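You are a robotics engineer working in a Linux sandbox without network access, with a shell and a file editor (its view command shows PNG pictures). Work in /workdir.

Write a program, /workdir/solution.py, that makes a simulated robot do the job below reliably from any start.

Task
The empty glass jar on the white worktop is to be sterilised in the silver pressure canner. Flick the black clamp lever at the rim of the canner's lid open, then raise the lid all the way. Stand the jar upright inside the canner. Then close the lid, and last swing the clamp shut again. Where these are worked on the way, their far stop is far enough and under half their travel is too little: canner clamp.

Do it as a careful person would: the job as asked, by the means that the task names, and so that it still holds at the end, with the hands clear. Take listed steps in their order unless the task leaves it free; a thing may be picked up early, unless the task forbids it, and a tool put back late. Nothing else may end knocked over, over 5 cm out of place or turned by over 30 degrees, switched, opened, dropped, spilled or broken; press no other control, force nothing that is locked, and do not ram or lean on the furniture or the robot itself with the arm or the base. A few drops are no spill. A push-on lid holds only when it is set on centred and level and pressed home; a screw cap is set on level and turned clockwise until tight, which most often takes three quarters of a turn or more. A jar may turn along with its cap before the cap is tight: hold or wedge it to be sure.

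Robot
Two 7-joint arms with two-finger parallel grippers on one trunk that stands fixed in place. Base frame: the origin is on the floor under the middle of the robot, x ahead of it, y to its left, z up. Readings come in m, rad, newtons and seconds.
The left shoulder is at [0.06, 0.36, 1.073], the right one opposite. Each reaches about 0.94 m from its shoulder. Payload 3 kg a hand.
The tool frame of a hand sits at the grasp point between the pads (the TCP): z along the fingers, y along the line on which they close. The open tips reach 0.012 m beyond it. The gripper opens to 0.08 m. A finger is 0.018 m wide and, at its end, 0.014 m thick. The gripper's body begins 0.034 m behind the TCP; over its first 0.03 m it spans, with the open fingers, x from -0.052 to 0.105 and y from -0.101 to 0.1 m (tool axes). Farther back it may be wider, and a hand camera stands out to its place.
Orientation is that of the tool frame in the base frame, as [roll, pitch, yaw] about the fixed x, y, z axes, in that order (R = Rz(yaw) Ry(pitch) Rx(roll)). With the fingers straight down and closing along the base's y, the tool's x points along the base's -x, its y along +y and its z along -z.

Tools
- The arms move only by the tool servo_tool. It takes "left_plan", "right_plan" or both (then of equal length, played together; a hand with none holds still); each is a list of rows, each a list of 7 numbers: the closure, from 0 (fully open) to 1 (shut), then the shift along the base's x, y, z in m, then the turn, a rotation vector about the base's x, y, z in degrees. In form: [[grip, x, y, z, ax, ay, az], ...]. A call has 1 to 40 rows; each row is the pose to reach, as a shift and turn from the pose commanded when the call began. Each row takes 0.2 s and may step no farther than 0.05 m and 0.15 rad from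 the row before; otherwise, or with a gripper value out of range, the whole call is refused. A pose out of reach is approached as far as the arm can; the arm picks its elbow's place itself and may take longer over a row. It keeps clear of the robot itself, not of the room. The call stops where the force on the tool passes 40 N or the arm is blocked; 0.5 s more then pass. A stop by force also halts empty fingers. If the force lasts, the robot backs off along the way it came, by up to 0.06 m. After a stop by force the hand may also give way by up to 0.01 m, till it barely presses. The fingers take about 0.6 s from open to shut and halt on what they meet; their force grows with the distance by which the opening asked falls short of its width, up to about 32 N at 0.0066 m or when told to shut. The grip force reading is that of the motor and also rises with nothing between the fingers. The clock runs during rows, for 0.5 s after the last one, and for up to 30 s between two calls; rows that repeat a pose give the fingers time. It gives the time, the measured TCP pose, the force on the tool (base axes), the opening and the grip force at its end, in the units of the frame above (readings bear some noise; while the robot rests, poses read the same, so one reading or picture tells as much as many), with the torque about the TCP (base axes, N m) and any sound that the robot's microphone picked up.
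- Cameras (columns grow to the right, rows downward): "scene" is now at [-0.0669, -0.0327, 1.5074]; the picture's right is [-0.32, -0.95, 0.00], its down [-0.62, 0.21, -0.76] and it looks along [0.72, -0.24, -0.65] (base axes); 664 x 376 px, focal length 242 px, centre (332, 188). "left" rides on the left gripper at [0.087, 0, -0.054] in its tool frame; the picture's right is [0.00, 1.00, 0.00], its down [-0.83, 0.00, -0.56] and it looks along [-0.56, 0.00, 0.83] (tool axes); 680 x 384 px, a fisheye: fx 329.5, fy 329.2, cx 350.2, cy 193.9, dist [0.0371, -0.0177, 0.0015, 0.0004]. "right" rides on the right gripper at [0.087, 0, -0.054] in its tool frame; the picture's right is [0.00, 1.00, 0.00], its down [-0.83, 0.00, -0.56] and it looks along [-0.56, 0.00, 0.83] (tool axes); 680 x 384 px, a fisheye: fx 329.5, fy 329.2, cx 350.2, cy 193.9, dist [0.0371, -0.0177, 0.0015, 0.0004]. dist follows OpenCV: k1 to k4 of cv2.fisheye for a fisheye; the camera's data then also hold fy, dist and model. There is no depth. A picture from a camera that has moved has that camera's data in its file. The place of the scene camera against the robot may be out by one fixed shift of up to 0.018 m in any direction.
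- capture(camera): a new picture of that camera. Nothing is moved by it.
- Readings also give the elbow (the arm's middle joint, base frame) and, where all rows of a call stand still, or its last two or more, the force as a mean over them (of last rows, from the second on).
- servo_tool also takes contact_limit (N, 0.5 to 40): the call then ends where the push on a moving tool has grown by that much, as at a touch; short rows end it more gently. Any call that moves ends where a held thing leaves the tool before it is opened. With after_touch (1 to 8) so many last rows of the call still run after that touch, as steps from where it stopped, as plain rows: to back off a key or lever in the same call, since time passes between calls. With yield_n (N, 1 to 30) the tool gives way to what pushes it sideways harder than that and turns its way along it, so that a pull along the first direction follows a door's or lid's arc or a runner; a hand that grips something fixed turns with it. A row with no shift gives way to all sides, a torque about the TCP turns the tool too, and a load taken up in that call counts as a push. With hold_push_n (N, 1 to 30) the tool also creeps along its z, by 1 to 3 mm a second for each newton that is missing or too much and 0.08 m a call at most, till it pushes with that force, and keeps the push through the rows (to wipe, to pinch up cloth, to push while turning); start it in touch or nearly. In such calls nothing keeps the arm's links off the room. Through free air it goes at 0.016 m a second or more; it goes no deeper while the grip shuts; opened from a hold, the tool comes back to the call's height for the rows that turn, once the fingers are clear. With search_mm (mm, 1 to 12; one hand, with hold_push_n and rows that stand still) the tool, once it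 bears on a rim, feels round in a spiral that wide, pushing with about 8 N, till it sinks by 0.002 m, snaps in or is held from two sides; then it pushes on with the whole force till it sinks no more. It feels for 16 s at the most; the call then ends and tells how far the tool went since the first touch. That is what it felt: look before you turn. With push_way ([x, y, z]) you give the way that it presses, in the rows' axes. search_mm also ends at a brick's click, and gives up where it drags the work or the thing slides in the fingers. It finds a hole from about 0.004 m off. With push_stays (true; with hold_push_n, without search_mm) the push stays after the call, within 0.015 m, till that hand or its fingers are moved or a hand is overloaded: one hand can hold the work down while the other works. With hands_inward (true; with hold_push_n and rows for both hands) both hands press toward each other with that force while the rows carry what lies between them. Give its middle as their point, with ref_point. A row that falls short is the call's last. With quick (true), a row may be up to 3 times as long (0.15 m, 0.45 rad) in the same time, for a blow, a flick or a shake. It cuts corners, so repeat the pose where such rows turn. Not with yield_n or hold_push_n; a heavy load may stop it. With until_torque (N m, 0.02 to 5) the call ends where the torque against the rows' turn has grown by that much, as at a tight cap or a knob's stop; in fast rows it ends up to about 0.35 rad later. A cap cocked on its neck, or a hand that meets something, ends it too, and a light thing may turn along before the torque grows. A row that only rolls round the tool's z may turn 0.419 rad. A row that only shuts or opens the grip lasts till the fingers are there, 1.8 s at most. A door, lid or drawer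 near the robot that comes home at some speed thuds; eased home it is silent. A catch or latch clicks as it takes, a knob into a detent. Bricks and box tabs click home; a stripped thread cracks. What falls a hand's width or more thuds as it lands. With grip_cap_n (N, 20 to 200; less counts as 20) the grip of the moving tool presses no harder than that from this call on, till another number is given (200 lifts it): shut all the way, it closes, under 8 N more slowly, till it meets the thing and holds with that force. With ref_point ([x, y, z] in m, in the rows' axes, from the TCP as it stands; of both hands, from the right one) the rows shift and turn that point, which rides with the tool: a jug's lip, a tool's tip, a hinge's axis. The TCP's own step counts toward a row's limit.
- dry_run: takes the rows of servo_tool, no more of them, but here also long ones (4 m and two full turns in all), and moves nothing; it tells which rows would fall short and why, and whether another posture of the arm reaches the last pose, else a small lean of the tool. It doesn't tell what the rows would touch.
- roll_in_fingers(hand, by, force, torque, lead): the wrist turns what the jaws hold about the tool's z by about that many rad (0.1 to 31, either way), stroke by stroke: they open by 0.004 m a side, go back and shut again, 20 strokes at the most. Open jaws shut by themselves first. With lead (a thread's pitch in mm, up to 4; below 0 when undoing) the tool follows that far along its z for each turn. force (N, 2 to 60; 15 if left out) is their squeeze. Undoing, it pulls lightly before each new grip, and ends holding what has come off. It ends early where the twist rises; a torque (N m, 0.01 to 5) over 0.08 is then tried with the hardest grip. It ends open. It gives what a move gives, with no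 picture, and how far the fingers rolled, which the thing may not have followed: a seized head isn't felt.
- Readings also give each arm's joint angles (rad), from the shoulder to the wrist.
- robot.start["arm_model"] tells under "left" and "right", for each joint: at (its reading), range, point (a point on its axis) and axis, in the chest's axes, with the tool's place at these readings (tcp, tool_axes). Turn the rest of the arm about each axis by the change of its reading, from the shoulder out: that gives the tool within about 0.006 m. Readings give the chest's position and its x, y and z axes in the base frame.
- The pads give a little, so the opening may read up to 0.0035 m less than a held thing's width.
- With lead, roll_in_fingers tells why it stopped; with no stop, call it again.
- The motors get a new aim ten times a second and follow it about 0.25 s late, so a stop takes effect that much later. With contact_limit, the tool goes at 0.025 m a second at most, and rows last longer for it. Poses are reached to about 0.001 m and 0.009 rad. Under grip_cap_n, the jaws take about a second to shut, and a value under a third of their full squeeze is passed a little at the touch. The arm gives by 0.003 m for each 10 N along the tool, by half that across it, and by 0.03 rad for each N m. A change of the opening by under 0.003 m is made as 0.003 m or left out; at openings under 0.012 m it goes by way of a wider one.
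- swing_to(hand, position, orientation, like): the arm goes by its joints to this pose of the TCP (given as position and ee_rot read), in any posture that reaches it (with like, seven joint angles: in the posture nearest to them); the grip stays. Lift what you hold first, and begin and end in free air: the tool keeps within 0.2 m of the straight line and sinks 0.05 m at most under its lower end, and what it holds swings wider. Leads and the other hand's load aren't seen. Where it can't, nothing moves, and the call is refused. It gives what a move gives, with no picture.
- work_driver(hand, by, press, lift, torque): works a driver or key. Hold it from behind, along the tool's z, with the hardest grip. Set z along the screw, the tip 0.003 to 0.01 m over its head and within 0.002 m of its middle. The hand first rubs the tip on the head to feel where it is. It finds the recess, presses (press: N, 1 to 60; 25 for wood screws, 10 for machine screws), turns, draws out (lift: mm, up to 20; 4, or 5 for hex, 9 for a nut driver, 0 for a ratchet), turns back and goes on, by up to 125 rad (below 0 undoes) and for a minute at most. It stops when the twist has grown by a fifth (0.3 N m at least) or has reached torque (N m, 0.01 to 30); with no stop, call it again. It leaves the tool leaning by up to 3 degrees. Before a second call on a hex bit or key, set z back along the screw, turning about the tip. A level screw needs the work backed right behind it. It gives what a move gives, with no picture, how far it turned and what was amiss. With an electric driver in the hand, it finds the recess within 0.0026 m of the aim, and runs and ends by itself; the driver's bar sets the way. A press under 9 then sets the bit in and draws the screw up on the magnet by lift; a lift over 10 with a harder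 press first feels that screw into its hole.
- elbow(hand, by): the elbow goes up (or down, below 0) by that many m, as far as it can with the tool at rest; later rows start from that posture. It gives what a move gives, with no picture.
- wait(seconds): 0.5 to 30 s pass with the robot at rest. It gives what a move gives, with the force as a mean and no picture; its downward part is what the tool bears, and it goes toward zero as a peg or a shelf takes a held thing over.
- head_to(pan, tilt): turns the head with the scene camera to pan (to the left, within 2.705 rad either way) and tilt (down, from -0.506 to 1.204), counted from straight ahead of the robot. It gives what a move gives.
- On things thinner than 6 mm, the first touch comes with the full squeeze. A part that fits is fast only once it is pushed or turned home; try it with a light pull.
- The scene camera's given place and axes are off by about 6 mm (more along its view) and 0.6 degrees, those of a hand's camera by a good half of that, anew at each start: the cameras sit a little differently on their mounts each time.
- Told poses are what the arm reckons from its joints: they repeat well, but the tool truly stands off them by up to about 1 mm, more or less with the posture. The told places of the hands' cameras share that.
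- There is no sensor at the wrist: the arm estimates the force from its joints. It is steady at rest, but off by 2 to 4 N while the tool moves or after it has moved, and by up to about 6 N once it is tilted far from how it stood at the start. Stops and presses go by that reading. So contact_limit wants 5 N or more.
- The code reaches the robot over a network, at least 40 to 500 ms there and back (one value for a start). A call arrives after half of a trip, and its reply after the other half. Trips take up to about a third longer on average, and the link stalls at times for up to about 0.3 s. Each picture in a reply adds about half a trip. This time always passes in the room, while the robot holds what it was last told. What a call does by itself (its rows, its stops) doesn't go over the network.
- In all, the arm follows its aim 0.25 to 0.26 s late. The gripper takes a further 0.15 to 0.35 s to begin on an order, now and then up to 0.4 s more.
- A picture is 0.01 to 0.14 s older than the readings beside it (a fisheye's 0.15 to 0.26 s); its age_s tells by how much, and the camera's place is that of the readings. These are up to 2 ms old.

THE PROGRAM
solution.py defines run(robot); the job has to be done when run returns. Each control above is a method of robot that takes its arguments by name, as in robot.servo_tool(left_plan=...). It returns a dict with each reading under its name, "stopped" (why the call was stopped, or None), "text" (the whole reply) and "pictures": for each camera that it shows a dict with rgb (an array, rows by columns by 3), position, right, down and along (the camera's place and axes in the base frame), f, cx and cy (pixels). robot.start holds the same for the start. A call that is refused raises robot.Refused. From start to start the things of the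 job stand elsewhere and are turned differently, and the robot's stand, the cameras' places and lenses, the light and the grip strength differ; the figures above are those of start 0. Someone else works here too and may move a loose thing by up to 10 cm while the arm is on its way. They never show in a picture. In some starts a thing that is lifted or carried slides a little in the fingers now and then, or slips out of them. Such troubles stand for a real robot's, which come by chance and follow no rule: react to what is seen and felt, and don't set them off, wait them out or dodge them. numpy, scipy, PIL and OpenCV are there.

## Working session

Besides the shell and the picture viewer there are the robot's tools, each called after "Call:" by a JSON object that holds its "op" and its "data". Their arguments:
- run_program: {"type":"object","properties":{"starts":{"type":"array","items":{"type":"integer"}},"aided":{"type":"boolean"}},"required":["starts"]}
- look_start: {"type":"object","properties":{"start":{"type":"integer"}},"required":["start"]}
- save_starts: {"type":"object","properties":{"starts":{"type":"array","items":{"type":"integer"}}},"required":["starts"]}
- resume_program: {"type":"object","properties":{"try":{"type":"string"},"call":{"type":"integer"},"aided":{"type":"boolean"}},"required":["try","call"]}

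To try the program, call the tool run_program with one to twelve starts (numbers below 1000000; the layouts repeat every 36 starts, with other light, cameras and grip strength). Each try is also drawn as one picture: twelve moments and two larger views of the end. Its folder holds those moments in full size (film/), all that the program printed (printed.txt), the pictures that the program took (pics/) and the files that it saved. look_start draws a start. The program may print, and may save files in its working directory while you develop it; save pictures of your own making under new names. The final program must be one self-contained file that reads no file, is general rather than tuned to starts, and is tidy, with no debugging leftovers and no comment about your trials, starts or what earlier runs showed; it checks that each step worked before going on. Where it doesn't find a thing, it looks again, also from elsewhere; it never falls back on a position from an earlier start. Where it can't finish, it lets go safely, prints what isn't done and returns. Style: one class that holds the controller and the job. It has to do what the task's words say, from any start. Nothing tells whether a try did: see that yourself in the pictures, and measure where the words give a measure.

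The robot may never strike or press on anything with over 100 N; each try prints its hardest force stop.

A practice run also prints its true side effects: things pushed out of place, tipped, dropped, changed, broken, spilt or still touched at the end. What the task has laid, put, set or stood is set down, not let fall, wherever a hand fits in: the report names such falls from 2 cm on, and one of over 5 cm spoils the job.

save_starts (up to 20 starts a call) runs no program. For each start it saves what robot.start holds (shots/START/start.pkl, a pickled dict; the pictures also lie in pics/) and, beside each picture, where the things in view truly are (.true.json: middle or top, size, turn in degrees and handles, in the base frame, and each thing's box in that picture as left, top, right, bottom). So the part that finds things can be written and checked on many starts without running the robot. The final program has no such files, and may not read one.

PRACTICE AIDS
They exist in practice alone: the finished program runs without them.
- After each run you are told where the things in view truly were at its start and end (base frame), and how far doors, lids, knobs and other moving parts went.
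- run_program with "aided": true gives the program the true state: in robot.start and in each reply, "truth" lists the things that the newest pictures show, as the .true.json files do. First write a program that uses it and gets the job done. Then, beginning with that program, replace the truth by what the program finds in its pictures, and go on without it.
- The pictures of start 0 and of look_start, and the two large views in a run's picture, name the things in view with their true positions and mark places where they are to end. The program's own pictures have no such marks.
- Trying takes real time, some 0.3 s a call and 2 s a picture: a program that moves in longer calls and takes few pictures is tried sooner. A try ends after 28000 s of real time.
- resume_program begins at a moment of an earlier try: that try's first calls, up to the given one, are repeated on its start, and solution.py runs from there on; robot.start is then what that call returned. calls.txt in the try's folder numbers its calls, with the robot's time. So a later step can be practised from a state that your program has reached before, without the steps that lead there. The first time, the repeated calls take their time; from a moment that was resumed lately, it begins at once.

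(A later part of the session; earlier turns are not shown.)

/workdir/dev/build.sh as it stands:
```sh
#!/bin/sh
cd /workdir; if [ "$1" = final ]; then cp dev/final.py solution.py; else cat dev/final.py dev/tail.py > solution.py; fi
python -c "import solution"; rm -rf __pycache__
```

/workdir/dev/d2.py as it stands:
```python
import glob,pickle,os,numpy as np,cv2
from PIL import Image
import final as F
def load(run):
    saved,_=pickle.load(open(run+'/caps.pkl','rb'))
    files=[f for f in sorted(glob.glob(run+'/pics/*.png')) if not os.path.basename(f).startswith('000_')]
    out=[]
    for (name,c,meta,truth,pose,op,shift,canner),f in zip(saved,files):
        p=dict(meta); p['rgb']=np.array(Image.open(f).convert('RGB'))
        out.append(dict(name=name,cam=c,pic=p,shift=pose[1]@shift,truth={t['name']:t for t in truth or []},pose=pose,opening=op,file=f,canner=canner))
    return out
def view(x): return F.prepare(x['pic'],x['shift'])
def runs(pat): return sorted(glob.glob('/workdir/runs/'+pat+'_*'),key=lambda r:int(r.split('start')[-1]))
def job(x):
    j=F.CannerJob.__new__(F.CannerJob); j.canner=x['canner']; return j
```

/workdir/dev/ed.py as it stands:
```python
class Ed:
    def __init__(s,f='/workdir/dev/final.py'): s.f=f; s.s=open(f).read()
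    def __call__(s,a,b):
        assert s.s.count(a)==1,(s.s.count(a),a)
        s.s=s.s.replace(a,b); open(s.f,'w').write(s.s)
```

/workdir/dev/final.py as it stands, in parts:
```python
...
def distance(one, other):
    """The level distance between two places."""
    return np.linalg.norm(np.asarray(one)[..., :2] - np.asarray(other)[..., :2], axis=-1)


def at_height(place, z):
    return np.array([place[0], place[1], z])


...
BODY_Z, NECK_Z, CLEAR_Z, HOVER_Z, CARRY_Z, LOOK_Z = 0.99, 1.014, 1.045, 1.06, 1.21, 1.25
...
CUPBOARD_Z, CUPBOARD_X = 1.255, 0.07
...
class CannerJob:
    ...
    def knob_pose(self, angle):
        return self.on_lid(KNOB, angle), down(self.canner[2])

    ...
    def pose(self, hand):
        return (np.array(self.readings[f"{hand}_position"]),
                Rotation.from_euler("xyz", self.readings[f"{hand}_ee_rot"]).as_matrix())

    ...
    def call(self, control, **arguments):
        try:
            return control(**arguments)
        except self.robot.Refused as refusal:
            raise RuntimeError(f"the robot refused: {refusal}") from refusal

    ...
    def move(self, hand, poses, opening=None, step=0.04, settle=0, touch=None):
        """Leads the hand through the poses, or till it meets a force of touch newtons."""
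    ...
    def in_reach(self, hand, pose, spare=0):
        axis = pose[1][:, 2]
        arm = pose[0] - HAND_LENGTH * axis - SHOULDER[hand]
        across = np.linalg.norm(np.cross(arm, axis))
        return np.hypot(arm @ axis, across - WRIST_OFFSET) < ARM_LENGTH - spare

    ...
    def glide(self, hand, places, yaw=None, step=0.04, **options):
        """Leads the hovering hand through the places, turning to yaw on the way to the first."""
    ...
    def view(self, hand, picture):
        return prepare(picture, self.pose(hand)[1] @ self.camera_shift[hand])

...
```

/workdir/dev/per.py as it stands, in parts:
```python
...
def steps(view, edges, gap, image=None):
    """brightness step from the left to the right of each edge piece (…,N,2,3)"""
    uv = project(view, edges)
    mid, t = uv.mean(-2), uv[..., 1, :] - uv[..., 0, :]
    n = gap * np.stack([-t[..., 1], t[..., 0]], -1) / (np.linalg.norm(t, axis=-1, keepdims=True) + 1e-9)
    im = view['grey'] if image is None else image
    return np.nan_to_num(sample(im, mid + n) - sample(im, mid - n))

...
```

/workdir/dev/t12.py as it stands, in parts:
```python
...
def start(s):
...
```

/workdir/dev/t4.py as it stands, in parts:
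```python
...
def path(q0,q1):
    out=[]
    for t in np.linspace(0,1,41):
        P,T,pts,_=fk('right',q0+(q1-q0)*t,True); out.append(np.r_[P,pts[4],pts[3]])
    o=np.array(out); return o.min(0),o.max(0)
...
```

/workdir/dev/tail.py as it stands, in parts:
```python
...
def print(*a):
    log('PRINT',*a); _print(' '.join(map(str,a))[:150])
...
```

View /workdir/runs/031_start28/film.png

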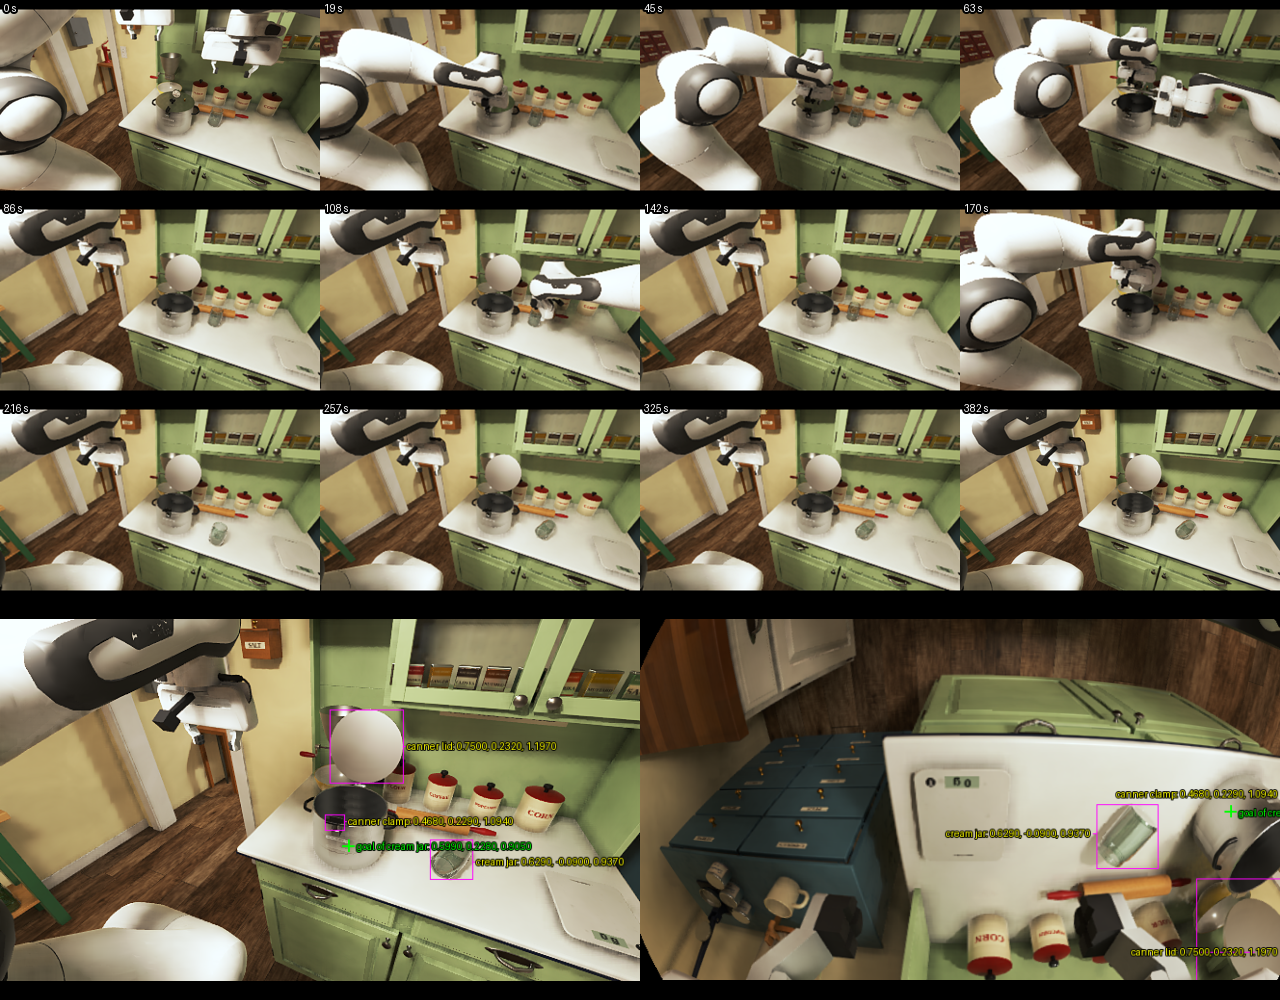

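```bash
cd /workdir/dev && python - <<'E'
import d2,numpy as np
from PIL import Image,ImageDraw
L=d2.load('/workdir/runs/031_start17')
sel=[x for x in L if x['name'].startswith('find_jar')]
print([(x['name'],x['file'][-14:]) for x in sel])
im=Image.new('RGB',(1360,768))
for i,x in enumerate(sel[:4]): im.paste(Image.fromarray(x['pic']['rgb']),(680*(i%2),384*(i//2)))
im.save('/workdir/pics/pin.png')
E
```

```text
[('find_jar<stand_jar', '/056_right.png'), ('find_jar<stand_jar', '/085_right.png'), ('find_jar<stand_jar', '/087_right.png'), ('find_jar<stand_jar', '/114_right.png')]
```

View /workdir/pics/pin.png

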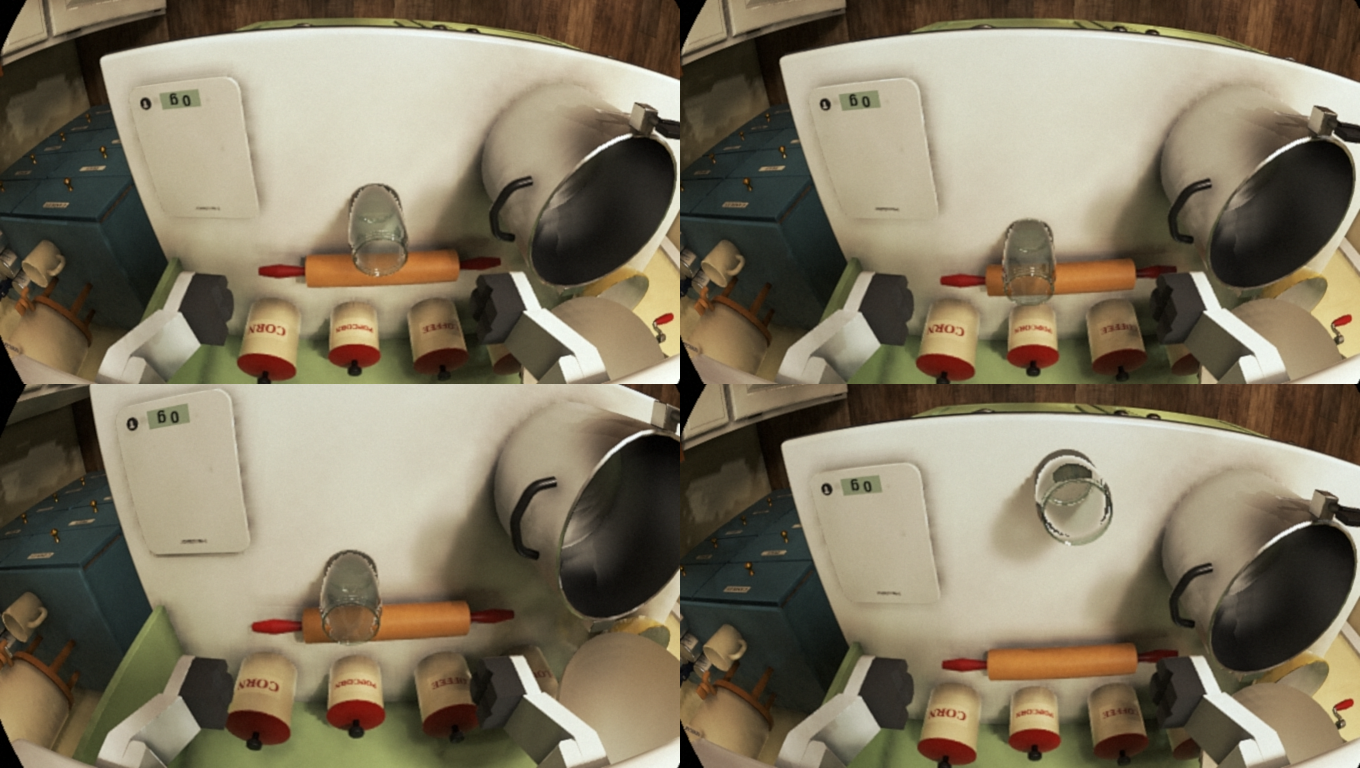

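```bash
cd /workdir/dev && awk 'length>100{print FILENAME":"FNR": "length": "$0}' final.py; python - <<'E'
import ast,re
s=open('final.py').read(); t=ast.parse(s)
names=set()
for n in ast.walk(t):
    if isinstance(n,(ast.FunctionDef,ast.ClassDef)): names.add(n.name)
    if isinstance(n,ast.Name) and isinstance(n.ctx,ast.Store): names.add(n.id)
    if isinstance(n,ast.Attribute) and isinstance(n.ctx,ast.Store): names.add(n.attr)
print([n for n in names if len(re.findall(r'\b'+n+r'\b',s))<2])
E
```

```text
final.py:258: 101:         graze = np.degrees(np.arcsin(0.035 / np.maximum(distance(view["position"], guesses), 0.035)))
final.py:323: 103:         print("Not done: " + ", ".join(left) if left else "Done: the jar stands in the clamped canner")
final.py:453: 101:         This keeps the wrist in reach and off the cupboard, and shows the camera the lid's underside.
final.py:478: 102:             self.move("left", [self.knob_pose(angle) for angle in np.arange(min(start, 3), -2, -0.5)],
final.py:605: 101:         """Moves the fingers from the jar's neck down to its body, a surer hold, if there is room."""
final.py:621: 104:         """Lowers the jar till it stands and lets go; a hand caught on the pot's rim tries beside it."""
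final.py:738: 101:         """Lowers the hand gently to this height, or till it sinks no more; tells how low it came."""
final.py:764: 103:             if self.in_reach(hand, (place, turned)) and (wrist[0] < cupboard or wrist[2] < CUPBOARD_Z):
final.py:778: 104:             count = 1 + int(max(np.linalg.norm(end[:3] - start[:3]) / step, abs(end[3] - start[3]) / 7))
final.py:795: 105:             self.glide(hand, [clear, front, at_height(front, max(clear[2], CARRY_Z + 0.01))], step=0.025)
final.py:819: 101:                                   orientation=Rotation.from_matrix(pose[1]).as_euler("xyz").tolist(),
['__init__']
```

```bash
cd /workdir/dev && python - <<'E'
from ed import Ed
rep=Ed()
rep('''        graze = np.degrees(np.arcsin(0.035 / np.maximum(distance(view["position"], guesses), 0.035)))
''','''        ranges = np.maximum(distance(view["position"], guesses), 0.035)
        graze = np.degrees(np.arcsin(0.035 / ranges))
''')
rep('''        left = [name for name, _ in steps[done:]]
        print("Not done: " + ", ".join(left) if left else "Done: the jar stands in the clamped canner")
''','''        undone = ", ".join(name for name, _ in steps[done:])
        print(f"Not done: {undone}" if undone else "Done: the jar stands in the clamped canner")
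''')
rep('''This keeps the wrist in reach and off the cupboard, and shows the camera the lid's underside.''','''This keeps the wrist in reach and off the cupboard, and the lid's underside in view.''')
rep('''            self.move("left", [self.knob_pose(angle) for angle in np.arange(start, 3, -2)])
            self.move("left", [self.knob_pose(angle) for angle in np.arange(min(start, 3), -2, -0.5)],
                      touch=7)
''','''            brisk, gentle = np.arange(start, 3, -2), np.arange(min(start, 3), -2, -0.5)
            self.move("left", [self.knob_pose(angle) for angle in brisk])
            self.move("left", [self.knob_pose(angle) for angle in gentle], touch=7)
''')
rep('''Moves the fingers from the jar's neck down to its body, a surer hold, if there is room.''','''Lowers the fingers from the jar's neck to its body, a surer hold, if there is room.''')
rep('''Lowers the jar till it stands and lets go; a hand caught on the pot's rim tries beside it.''','''Lowers the jar till it stands and lets go; a hand caught on the rim tries beside it.''')
rep('''Lowers the hand gently to this height, or till it sinks no more; tells how low it came.''','''Eases the hand down to this height, or till it sinks no more; tells how low it came.''')
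rep('''            if self.in_reach(hand, (place, turned)) and (wrist[0] < cupboard or wrist[2] < CUPBOARD_Z):
''','''            clear = wrist[0] < cupboard or wrist[2] < CUPBOARD_Z
            if clear and self.in_reach(hand, (place, turned)):
''')
rep('''            count = 1 + int(max(np.linalg.norm(end[:3] - start[:3]) / step, abs(end[3] - start[3]) / 7))
''','''            change = end - start
            count = 1 + int(max(np.linalg.norm(change[:3]) / step, abs(change[3]) / 7))
''')
rep('''            self.glide(hand, [clear, front, at_height(front, max(clear[2], CARRY_Z + 0.01))], step=0.025)
''','''            high = at_height(front, max(clear[2], CARRY_Z + 0.01))
            self.glide(hand, [clear, front, high], step=0.025)
''')
rep('''        self.readings = self.call(self.robot.swing_to, hand="right", position=pose[0].tolist(),
                                  orientation=Rotation.from_matrix(pose[1]).as_euler("xyz").tolist(),
                                  like=posture)
''','''        angles = Rotation.from_matrix(pose[1]).as_euler("xyz")
        self.readings = self.call(self.robot.swing_to, hand="right", position=pose[0].tolist(),
                                  orientation=angles.tolist(), like=posture)
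''')
E
awk 'length>100' final.py; ./build.sh final; cp final.py final_v1.py; diff final.py ../solution.py && echo same
```

```text
same
```

Call:
{"op": "run_program", "data": {"starts": [1000,1001,1002,1003,1004,1005,1006,1007,1008,1009,1010,1011], "aided": false}}

```text
start 1000: the program ran to its end; ended at 246 s after 99 calls; force stops 0; side effects: none; picture: runs/032_start1000/film.png
truly, at the start (base frame, m): canner clamp middle [0.473, 0.229, 1.094], turned to 0.0 degrees (shut 0.0, open 90.0); canner lid middle [0.6, 0.229, 1.08], turned to -0.0 degrees (shut 0.0, open 100.0); cream jar middle [0.696, -0.023, 0.959], turned -95.0 degrees; canner vent middle [0.595, 0.169, 1.1], turned to -0.0 degrees (shut 0.0, open 50.0)
truly, at the end (base frame, m): canner clamp middle [0.472, 0.229, 1.094], turned to -0.0 degrees (shut 0.0, open 90.0); canner lid middle [0.6, 0.23, 1.08], turned to -0.0 degrees (shut 0.0, open 100.0); canner vent middle [0.594, 0.17, 1.1], turned to 0.0 degrees (shut 0.0, open 50.0)
truly, parts that move: canner clamp turns from 0 (shut) to 90 (open) degrees: 0 at the start, 0 to 90 on the way, -0 at the end; canner lid turns from 0 (shut) to 100 (open) degrees: -0 at the start, -0 to 100 on the way, -0 at the end; canner vent turns from 0 (shut) to 50 (open) degrees: -0 at the start, -0 to -0 on the way, 0 at the end; baking left drawer slides from 0 (shut) to 345 (open) mm: 0 at the start, 0 to 0 on the way, 0 at the end; kitchen scale tare button slides from 0 (shut) to 2 (open) mm: -0 at the start, -0 to -0 on the way, -0 at the end; baking dresser left door turns from 0 (shut) to 105 (open) degrees: 0 at the start, 0 to 0 on the way, 0 at the end; baking right drawer slides from 0 (shut) to 345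 (open) mm: 0 at the start, 0 to 0 on the way, 0 at the end; sifter crank turns from 0 (shut) to 360 (open) degrees: 0 at the start, 0 to 0 on the way, 0 at the end
Done: the jar stands in the clamped canner

start 1001: the program ran to its end; ended at 236 s after 98 calls; force stops 0; side effects: none; picture: runs/032_start1001/film.png
truly, at the start (base frame, m): canner clamp middle [0.423, 0.204, 1.094], turned to 0.0 degrees (shut 0.0, open 90.0); canner lid middle [0.55, 0.204, 1.08], turned to -0.0 degrees (shut 0.0, open 100.0); cream jar middle [0.479, -0.147, 0.959], turned -94.0 degrees; canner vent middle [0.545, 0.144, 1.1], turned to -0.0 degrees (shut 0.0, open 50.0); cinnamon tin middle [0.809, 0.23, 1.391], turned -85.0 degrees
truly, at the end (base frame, m): canner clamp middle [0.422, 0.205, 1.094], turned to 0.0 degrees (shut 0.0, open 90.0); canner lid middle [0.549, 0.204, 1.08], turned to -0.0 degrees (shut 0.0, open 100.0); canner vent middle [0.543, 0.145, 1.1], turned to 0.0 degrees (shut 0.0, open 50.0); kitchen scale tare button middle [0.464, -0.385, 0.919], slid to -0.0 (shut 0.0, open 0.002)
truly, parts that move: canner clamp turns from 0 (shut) to 90 (open) degrees: 0 at the start, 0 to 90 on the way, 0 at the end; canner lid turns from 0 (shut) to 100 (open) degrees: -0 at the start, -0 to 100 on the way, -0 at the end; canner vent turns from 0 (shut) to 50 (open) degrees: -0 at the start, -0 to 0.1 on the way, 0 at the end; kitchen scale tare button slides from 0 (shut) to 2 (open) mm: -0 at the start, -0 to -0 on the way, -0 at the end; baking left drawer slides from 0 (shut) to 345 (open) mm: 0 at the start, 0 to 0 on the way, 0 at the end; baking dresser left door turns from 0 (shut) to 105 (open) degrees: 0 at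 the start, 0 to 0 on the way, 0 at the end; baking right drawer slides from 0 (shut) to 345 (open) mm: 0 at the start, 0 to 0 on the way, 0 at the end
Done: the jar stands in the clamped canner

start 1002: the program ran to its end; ended at 294 s after 115 calls; force stops 0; side effects: none; picture: runs/032_start1002/film.png
truly, at the start (base frame, m): canner clamp middle [0.423, 0.087, 1.094], turned to 0.0 degrees (shut 0.0, open 90.0); canner lid middle [0.55, 0.087, 1.08], turned to -0.0 degrees (shut 0.0, open 100.0); cream jar middle [0.42, -0.126, 0.959], turned -3.0 degrees; canner vent middle [0.545, 0.027, 1.1], turned to -0.0 degrees (shut 0.0, open 50.0); nutmeg tin middle [0.806, 0.013, 1.391], turned -98.0 degrees; cloves tin middle [0.806, 0.082, 1.391], turned -102.0 degrees; baking dresser right door middle [0.739, -0.254, 1.631], turned to 0.0 degrees (shut 0.0, open 105.0); thyme tin middle [0.806, -0.364, 1.391], turned -90.0 degrees; ginger tin middle [0.808, 0.156, 1.391], turned -76.0 degrees; baking dresser left door middle [0.739, 0.104, 1.631], turned to 0.0 degrees (shut 0.0, open 105.0); pressure canner middle [0.546, 0.087, 0.985], turned -90.0 degrees
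truly, at the end (base frame, m): canner clamp middle [0.425, 0.077, 1.094], turned to 0.0 degrees (shut 0.0, open 90.0); canner lid middle [0.552, 0.084, 1.08], turned to -0.0 degrees (shut 0.0, open 100.0); kitchen scale tare button middle [0.464, -0.385, 0.919], slid to -0.0 (shut 0.0, open 0.002)
truly, parts that move: canner clamp turns from 0 (shut) to 90 (open) degrees: 0 at the start, 0 to 90 on the way, 0 at the end; canner lid turns from 0 (shut) to 100 (open) degrees: -0 at the start, -0 to 100 on the way, -0 at the end; canner vent turns from 0 (shut) to 50 (open) degrees: -0 at the start, -0 to 0.1 on the way, 0 at the end; baking dresser right door turns from 0 (shut) to 105 (open) degrees: 0 at the start, 0 to 0 on the way, 0 at the end; baking dresser left door turns from 0 (shut) to 105 (open) degrees: 0 at the start, 0 to 0 on the way, 0 at the end; kitchen scale tare button slides from 0 (shut) to 2 (open) mm: -0 at the start, -0 to -0 on the way, -0 at the end; baking right drawer slides from 0 (shut) to 345 (open) mm: 0 at the start, 0 to 0 on the way, 0 at the end; baking left drawer slides from 0 (shut) to 345 (open) mm: 0 at the start, 0 to 0 on the way, 0 at the end
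Could not stand the jar in the canner yet: stopped in row 3 (right hand): the held thing left the tool; the commanded pose is now the measured one
Done: the jar stands in the clamped canner

start 1003: the program ran to its end; ended at 264 s after 109 calls; force stops 0; side effects: none; picture: runs/032_start1003/film.png
truly, at the start (base frame, m): canner clamp middle [0.523, 0.121, 1.094], turned to 0.0 degrees (shut 0.0, open 90.0); canner lid middle [0.65, 0.121, 1.08], turned to -0.0 degrees (shut 0.0, open 100.0); cream jar middle [0.6, -0.194, 0.959], turned 137.0 degrees; canner vent middle [0.645, 0.061, 1.1], turned to -0.0 degrees (shut 0.0, open 50.0)
truly, at the end (base frame, m): canner clamp middle [0.523, 0.121, 1.094], turned to 0.0 degrees (shut 0.0, open 90.0); canner lid middle [0.65, 0.121, 1.08], turned to -0.0 degrees (shut 0.0, open 100.0)
truly, parts that move: canner clamp turns from 0 (shut) to 90 (open) degrees: 0 at the start, 0 to 90 on the way, 0 at the end; canner lid turns from 0 (shut) to 100 (open) degrees: -0 at the start, -0 to 100 on the way, -0 at the end; canner vent turns from 0 (shut) to 50 (open) degrees: -0 at the start, -0 to -0 on the way, 0 at the end; baking left drawer slides from 0 (shut) to 345 (open) mm: 0 at the start, 0 to 0 on the way, 0 at the end; kitchen scale tare button slides from 0 (shut) to 2 (open) mm: -0 at the start, -0 to -0 on the way, -0 at the end; baking dresser left door turns from 0 (shut) to 105 (open) degrees: 0 at the start, 0 to 0 on the way, 0 at the end; baking right drawer slides from 0 (shut) to 345 (open) mm: 0 at the start, 0 to 0 on the way, 0 at the end
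Could not stand the jar in the canner yet: the jar is no longer where it was seen
Done: the jar stands in the clamped canner

start 1004: the program ran to its end; ended at 263 s after 121 calls; force stops 0; side effects: none; picture: runs/032_start1004/film.png
truly, at the start (base frame, m): canner clamp middle [0.423, 0.273, 1.094], turned to 0.0 degrees (shut 0.0, open 90.0); canner lid middle [0.55, 0.273, 1.08], turned to -0.0 degrees (shut 0.0, open 100.0); cream jar middle [0.658, -0.131, 0.959], turned -93.0 degrees; canner vent middle [0.545, 0.213, 1.1], turned to -0.0 degrees (shut 0.0, open 50.0); baking dresser left door middle [0.739, 0.054, 1.631], turned to 0.0 degrees (shut 0.0, open 105.0); cinnamon tin middle [0.808, 0.18, 1.391], turned -85.0 degrees
truly, at the end (base frame, m): canner clamp middle [0.424, 0.272, 1.094], turned to -0.0 degrees (shut 0.0, open 90.0); canner lid middle [0.551, 0.274, 1.08], turned to -0.0 degrees (shut 0.0, open 100.0); canner vent middle [0.546, 0.214, 1.1], turned to 0.0 degrees (shut 0.0, open 50.0); kitchen scale tare button middle [0.464, -0.435, 0.919], slid to -0.0 (shut 0.0, open 0.002)
truly, parts that move: canner clamp turns from 0 (shut) to 90 (open) degrees: 0 at the start, 0 to 89.6 on the way, -0 at the end; canner lid turns from 0 (shut) to 100 (open) degrees: -0 at the start, -0 to 100 on the way, -0 at the end; canner vent turns from 0 (shut) to 50 (open) degrees: -0 at the start, -0 to -0 on the way, 0 at the end; baking dresser left door turns from 0 (shut) to 105 (open) degrees: 0 at the start, 0 to 0 on the way, 0 at the end; kitchen scale tare button slides from 0 (shut) to 2 (open) mm: -0 at the start, -0 to -0 on the way, -0 at the end; baking left drawer slides from 0 (shut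) to 345 (open) mm: 0 at the start, 0 to 0 on the way, 0 at the end; baking right drawer slides from 0 (shut) to 345 (open) mm: 0 at the start, 0 to 0 on the way, 0 at the end; sifter crank turns from 0 (shut) to 360 (open) degrees: 0 at the start, 0 to 0 on the way, 0 at the end
Done: the jar stands in the clamped canner

start 1005: the program ran to its end; ended at 245 s after 97 calls; force stops 0; side effects: none; picture: runs/032_start1005/film.png
truly, at the start (base frame, m): canner clamp middle [0.423, 0.039, 1.094], turned to 0.0 degrees (shut 0.0, open 90.0); canner lid middle [0.55, 0.039, 1.08], turned to -0.0 degrees (shut 0.0, open 100.0); cream jar middle [0.621, -0.191, 0.959], turned 92.0 degrees; cinnamon tin middle [0.809, 0.18, 1.391], turned -85.0 degrees; ginger tin middle [0.808, 0.106, 1.391], turned -76.0 degrees; canner vent middle [0.545, -0.021, 1.1], turned to -0.0 degrees (shut 0.0, open 50.0); baking dresser left door middle [0.739, 0.054, 1.631], turned to 0.0 degrees (shut 0.0, open 105.0); cloves tin middle [0.806, 0.032, 1.391], turned -102.0 degrees; paprika tin middle [0.807, -0.188, 1.391], turned -76.0 degrees; allspice tin middle [0.809, -0.113, 1.391], turned -81.0 degrees; baking dresser right door middle [0.739, -0.304, 1.631], turned to 0.0 degrees (shut 0.0, open 105.0); mustard tin middle [0.808, -0.262, 1.391], turned -88.0 degrees; nutmeg tin middle [0.806, -0.038, 1.391], turned -98.0 degrees
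truly, at the end (base frame, m): canner clamp middle [0.426, 0.034, 1.094], turned to 0.0 degrees (shut 0.0, open 90.0); canner lid middle [0.553, 0.038, 1.08], turned to -0.0 degrees (shut 0.0, open 100.0); kitchen scale tare button middle [0.464, -0.435, 0.919], slid to -0.0 (shut 0.0, open 0.002)
truly, parts that move: canner clamp turns from 0 (shut) to 90 (open) degrees: 0 at the start, 0 to 90 on the way, 0 at the end; canner lid turns from 0 (shut) to 100 (open) degrees: -0 at the start, -0 to 100 on the way, -0 at the end; canner vent turns from 0 (shut) to 50 (open) degrees: -0 at the start, -0 to -0 on the way, 0 at the end; baking dresser left door turns from 0 (shut) to 105 (open) degrees: 0 at the start, 0 to 0 on the way, 0 at the end; baking dresser right door turns from 0 (shut) to 105 (open) degrees: 0 at the start, 0 to 0 on the way, 0 at the end; kitchen scale tare button slides from 0 (shut) to 2 (open) mm: -0 at the start, -0 to -0 on the way, -0 at the end; baking right drawer slides from 0 (shut) to 345 (open) mm: 0 at the start, 0 to 0 on the way, 0 at the end; baking left drawer slides from 0 (shut) to 345 (open) mm: 0 at the start, 0 to 0 on the way, 0 at the end
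Done: the jar stands in the clamped canner

start 1006: the program ran to its end; ended at 230 s after 96 calls; force stops 0; side effects: none; picture: runs/032_start1006/film.png
truly, at the start (base frame, m): canner clamp middle [0.523, 0.097, 1.094], turned to 0.0 degrees (shut 0.0, open 90.0); canner lid middle [0.65, 0.097, 1.08], turned to -0.0 degrees (shut 0.0, open 100.0); cream jar middle [0.568, -0.128, 0.959], turned -27.0 degrees; canner vent middle [0.645, 0.037, 1.1], turned to -0.0 degrees (shut 0.0, open 50.0); paprika tin middle [0.907, -0.138, 1.391], turned -76.0 degrees; allspice tin middle [0.909, -0.063, 1.391], turned -81.0 degrees; baking dresser right door middle [0.839, -0.254, 1.631], turned to 0.0 degrees (shut 0.0, open 105.0); nutmeg tin middle [0.906, 0.012, 1.391], turned -98.0 degrees
truly, at the end (base frame, m): canner clamp middle [0.524, 0.094, 1.094], turned to -0.0 degrees (shut 0.0, open 90.0); canner lid middle [0.651, 0.097, 1.08], turned to -0.0 degrees (shut 0.0, open 100.0)
truly, parts that move: canner clamp turns from 0 (shut) to 90 (open) degrees: 0 at the start, 0 to 90 on the way, -0 at the end; canner lid turns from 0 (shut) to 100 (open) degrees: -0 at the start, -0 to 100 on the way, -0 at the end; canner vent turns from 0 (shut) to 50 (open) degrees: -0 at the start, -0 to -0 on the way, 0 at the end; baking dresser right door turns from 0 (shut) to 105 (open) degrees: 0 at the start, 0 to 0 on the way, 0 at the end; kitchen scale tare button slides from 0 (shut) to 2 (open) mm: -0 at the start, -0 to -0 on the way, -0 at the end; baking right drawer slides from 0 (shut) to 345 (open) mm: 0 at the start, 0 to 0 on the way, 0 at the end; baking left drawer slides from 0 (shut) to 345 (open) mm: 0 at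 the start, 0 to 0 on the way, 0 at the end; baking dresser left door turns from 0 (shut) to 105 (open) degrees: 0 at the start, 0 to 0 on the way, 0 at the end
Done: the jar stands in the clamped canner

start 1007: the program ran to its end; ended at 238 s after 99 calls; force stops 0; side effects: none; picture: runs/032_start1007/film.png
truly, at the start (base frame, m): canner clamp middle [0.473, 0.094, 1.094], turned to 0.0 degrees (shut 0.0, open 90.0); canner lid middle [0.6, 0.094, 1.08], turned to -0.0 degrees (shut 0.0, open 100.0); cream jar middle [0.691, -0.174, 0.959], turned 8.0 degrees; canner vent middle [0.595, 0.034, 1.1], turned to -0.0 degrees (shut 0.0, open 50.0)
truly, at the end (base frame, m): canner clamp middle [0.472, 0.093, 1.094], turned to 0.0 degrees (shut 0.0, open 90.0); canner lid middle [0.599, 0.094, 1.08], turned to -0.0 degrees (shut 0.0, open 100.0)
truly, parts that move: canner clamp turns from 0 (shut) to 90 (open) degrees: 0 at the start, 0 to 90 on the way, 0 at the end; canner lid turns from 0 (shut) to 100 (open) degrees: -0 at the start, -0 to 100 on the way, -0 at the end; canner vent turns from 0 (shut) to 50 (open) degrees: -0 at the start, -0 to 0.1 on the way, 0 at the end; baking left drawer slides from 0 (shut) to 345 (open) mm: 0 at the start, 0 to 0 on the way, 0 at the end; kitchen scale tare button slides from 0 (shut) to 2 (open) mm: -0 at the start, -0 to -0 on the way, -0 at the end; baking dresser left door turns from 0 (shut) to 105 (open) degrees: 0 at the start, 0 to 0 on the way, 0 at the end; baking right drawer slides from 0 (shut) to 345 (open) mm: 0 at the start, 0 to 0 on the way, 0 at the end
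Done: the jar stands in the clamped canner

start 1008: the program ran to its end; ended at 267 s after 97 calls; force stops 0; side effects: none; picture: runs/032_start1008/film.png
truly, at the start (base frame, m): canner clamp middle [0.473, 0.04, 1.094], turned to 0.0 degrees (shut 0.0, open 90.0); canner lid middle [0.6, 0.04, 1.08], turned to -0.0 degrees (shut 0.0, open 100.0); cream jar middle [0.519, -0.175, 0.959], turned -78.0 degrees; canner vent middle [0.595, -0.02, 1.1], turned to -0.0 degrees (shut 0.0, open 50.0); cinnamon tin middle [0.858, 0.18, 1.391], turned -85.0 degrees; ginger tin middle [0.858, 0.106, 1.391], turned -76.0 degrees
truly, at the end (base frame, m): canner clamp middle [0.473, 0.035, 1.094], turned to -0.0 degrees (shut 0.0, open 90.0); canner lid middle [0.6, 0.039, 1.08], turned to -0.0 degrees (shut 0.0, open 100.0)
truly, parts that move: canner clamp turns from 0 (shut) to 90 (open) degrees: 0 at the start, 0 to 90 on the way, -0 at the end; canner lid turns from 0 (shut) to 100 (open) degrees: -0 at the start, -0 to 100 on the way, -0 at the end; canner vent turns from 0 (shut) to 50 (open) degrees: -0 at the start, -0 to 0.1 on the way, 0 at the end; kitchen scale tare button slides from 0 (shut) to 2 (open) mm: -0 at the start, -0 to -0 on the way, -0 at the end; baking right drawer slides from 0 (shut) to 345 (open) mm: 0 at the start, 0 to 0 on the way, 0 at the end; baking left drawer slides from 0 (shut) to 345 (open) mm: 0 at the start, 0 to 0 on the way, 0 at the end
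Done: the jar stands in the clamped canner

start 1009: the program ran to its end; ended at 230 s after 99 calls; force stops 0; side effects: none; picture: runs/032_start1009/film.png
truly, at the start (base frame, m): canner clamp middle [0.423, 0.257, 1.094], turned to 0.0 degrees (shut 0.0, open 90.0); canner lid middle [0.55, 0.257, 1.08], turned to -0.0 degrees (shut 0.0, open 100.0); cream jar middle [0.464, -0.218, 0.959], turned 92.0 degrees; canner vent middle [0.545, 0.197, 1.1], turned to -0.0 degrees (shut 0.0, open 50.0); cinnamon tin middle [0.809, 0.18, 1.391], turned -85.0 degrees; allspice tin middle [0.809, -0.113, 1.391], turned -81.0 degrees; ginger tin middle [0.808, 0.106, 1.391], turned -76.0 degrees; paprika tin middle [0.807, -0.188, 1.391], turned -76.0 degrees; baking dresser left door middle [0.739, 0.054, 1.631], turned to 0.0 degrees (shut 0.0, open 105.0); pressure canner middle [0.546, 0.257, 0.985], turned -90.0 degrees
truly, at the end (base frame, m): canner clamp middle [0.424, 0.254, 1.094], turned to -0.0 degrees (shut 0.0, open 90.0); canner lid middle [0.551, 0.256, 1.08], turned to -0.0 degrees (shut 0.0, open 100.0); canner vent middle [0.547, 0.196, 1.1], turned to 0.0 degrees (shut 0.0, open 50.0); kitchen scale tare button middle [0.464, -0.435, 0.919], slid to -0.0 (shut 0.0, open 0.002)
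truly, parts that move: canner clamp turns from 0 (shut) to 90 (open) degrees: 0 at the start, 0 to 90 on the way, -0 at the end; canner lid turns from 0 (shut) to 100 (open) degrees: -0 at the start, -0 to 100 on the way, -0 at the end; canner vent turns from 0 (shut) to 50 (open) degrees: -0 at the start, -0 to -0 on the way, 0 at the end; baking dresser left door turns from 0 (shut) to 105 (open) degrees: 0 at the start, 0 to 0 on the way, 0 at the end; kitchen scale tare button slides from 0 (shut) to 2 (open) mm: -0 at the start, -0 to -0 on the way, -0 at the end; baking left drawer slides from 0 (shut) to 345 (open) mm: 0 at the start, 0 to 0 on the way, 0 at the end; baking right drawer slides from 0 (shut) to 345 (open) mm: 0 at the start, 0 to 0 on the way, 0 at the end; sifter crank turns from 0 (shut) to 360 (open) degrees: 0 at the start, 0 to 0 on the way, 0 at the end
Done: the jar stands in the clamped canner

start 1010: the program ran to its end; ended at 281 s after 118 calls; force stops 0; side effects: none; picture: runs/032_start1010/film.png
truly, at the start (base frame, m): canner clamp middle [0.473, 0.058, 1.094], turned to 0.0 degrees (shut 0.0, open 90.0); canner lid middle [0.6, 0.058, 1.08], turned to -0.0 degrees (shut 0.0, open 100.0); cream jar middle [0.618, -0.178, 0.959], turned -179.0 degrees; cinnamon tin middle [0.859, 0.23, 1.391], turned -85.0 degrees; canner vent middle [0.595, -0.002, 1.1], turned to -0.0 degrees (shut 0.0, open 50.0); ginger tin middle [0.858, 0.156, 1.391], turned -76.0 degrees; cloves tin middle [0.856, 0.082, 1.391], turned -102.0 degrees; baking dresser left door middle [0.789, 0.104, 1.631], turned to 0.0 degrees (shut 0.0, open 105.0); nutmeg tin middle [0.856, 0.012, 1.391], turned -98.0 degrees
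truly, at the end (base frame, m): canner clamp middle [0.473, 0.055, 1.094], turned to 0.0 degrees (shut 0.0, open 90.0); canner lid middle [0.6, 0.057, 1.08], turned to -0.0 degrees (shut 0.0, open 100.0)
truly, parts that move: canner clamp turns from 0 (shut) to 90 (open) degrees: 0 at the start, 0 to 90 on the way, 0 at the end; canner lid turns from 0 (shut) to 100 (open) degrees: -0 at the start, -0 to 100 on the way, -0 at the end; canner vent turns from 0 (shut) to 50 (open) degrees: -0 at the start, -0 to 0.1 on the way, 0 at the end; baking dresser left door turns from 0 (shut) to 105 (open) degrees: 0 at the start, 0 to 0 on the way, 0 at the end; baking right drawer slides from 0 (shut) to 345 (open) mm: 0 at the start, 0 to 0 on the way, 0 at the end; kitchen scale tare button slides from 0 (shut) to 2 (open) mm: -0 at the start, -0 to -0 on the way, -0 at the end; baking left drawer slides from 0 (shut) to 345 (open) mm: 0 at the start, 0 to 0 on the way, 0 at the end
Could not stand the jar in the canner yet: stopped in row 3 (right hand): the held thing left the tool; the commanded pose is now the measured one
Done: the jar stands in the clamped canner

start 1011: the program ran to its end; ended at 268 s after 108 calls; force stops 0; side effects: none; picture: runs/032_start1011/film.png
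truly, at the start (base frame, m): canner clamp middle [0.428, 0.1, 1.094], turned to 0.0 degrees (shut 0.0, open 90.0); canner lid middle [0.555, 0.1, 1.08], turned to -0.0 degrees (shut 0.0, open 100.0); cream jar middle [0.477, -0.153, 0.959], turned 104.0 degrees; canner vent middle [0.55, 0.04, 1.1], turned to -0.0 degrees (shut 0.0, open 50.0); paprika tin middle [0.857, -0.188, 1.391], turned -76.0 degrees; allspice tin middle [0.859, -0.113, 1.391], turned -81.0 degrees; mustard tin middle [0.858, -0.262, 1.391], turned -88.0 degrees; nutmeg tin middle [0.856, -0.038, 1.391], turned -98.0 degrees; baking dresser right door middle [0.789, -0.304, 1.631], turned to 0.0 degrees (shut 0.0, open 105.0); sage tin middle [0.857, -0.339, 1.391], turned -97.0 degrees; cloves tin middle [0.856, 0.032, 1.391], turned -102.0 degrees
truly, at the end (base frame, m): canner clamp middle [0.429, 0.098, 1.094], turned to 0.0 degrees (shut 0.0, open 90.0); canner lid middle [0.556, 0.1, 1.08], turned to -0.0 degrees (shut 0.0, open 100.0)
truly, parts that move: canner clamp turns from 0 (shut) to 90 (open) degrees: 0 at the start, 0 to 90 on the way, 0 at the end; canner lid turns from 0 (shut) to 100 (open) degrees: -0 at the start, -0 to 100 on the way, -0 at the end; canner vent turns from 0 (shut) to 50 (open) degrees: -0 at the start, -0 to -0 on the way, 0 at the end; baking dresser right door turns from 0 (shut) to 105 (open) degrees: 0 at the start, 0 to 0 on the way, 0 at the end; kitchen scale tare button slides from 0 (shut) to 2 (open) mm: -0 at the start, -0 to -0 on the way, -0 at the end; baking left drawer slides from 0 (shut) to 345 (open) mm: 0 at the start, 0 to 0 on the way, 0 at the end; baking right drawer slides from 0 (shut) to 345 (open) mm: 0 at the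 start, 0 to 0 on the way, 0 at the end; baking dresser left door turns from 0 (shut) to 105 (open) degrees: 0 at the start, 0 to 0 on the way, 0 at the end
Could not stand the jar in the canner yet: the jar is no longer where it was seen
Done: the jar stands in the clamped canner
```

```bash
cd /workdir/dev && cat > pot.py <<'E'
import glob,sys,os
from PIL import Image,ImageDraw
runs=sorted(glob.glob('/workdir/runs/'+sys.argv[1]+'_*'))
im=Image.new('RGB',(4*380,((len(runs)+3)//4)*330))
for i,r in enumerate(runs):
    L=sorted(glob.glob(r+'/pics/*_left.png'))
    f=L[-3]
    p=Image.open(f).convert('RGB').crop((160,0,540,330)); ImageDraw.Draw(p).text((4,4),os.path.basename(r)+' '+os.path.basename(f),fill=(255,255,0))
    im.paste(p,(380*(i%4),330*(i//4)))
im.save('/workdir/pics/pot_'+sys.argv[1]+'.png')
E
python pot.py 032
```

```text
(no output)
```

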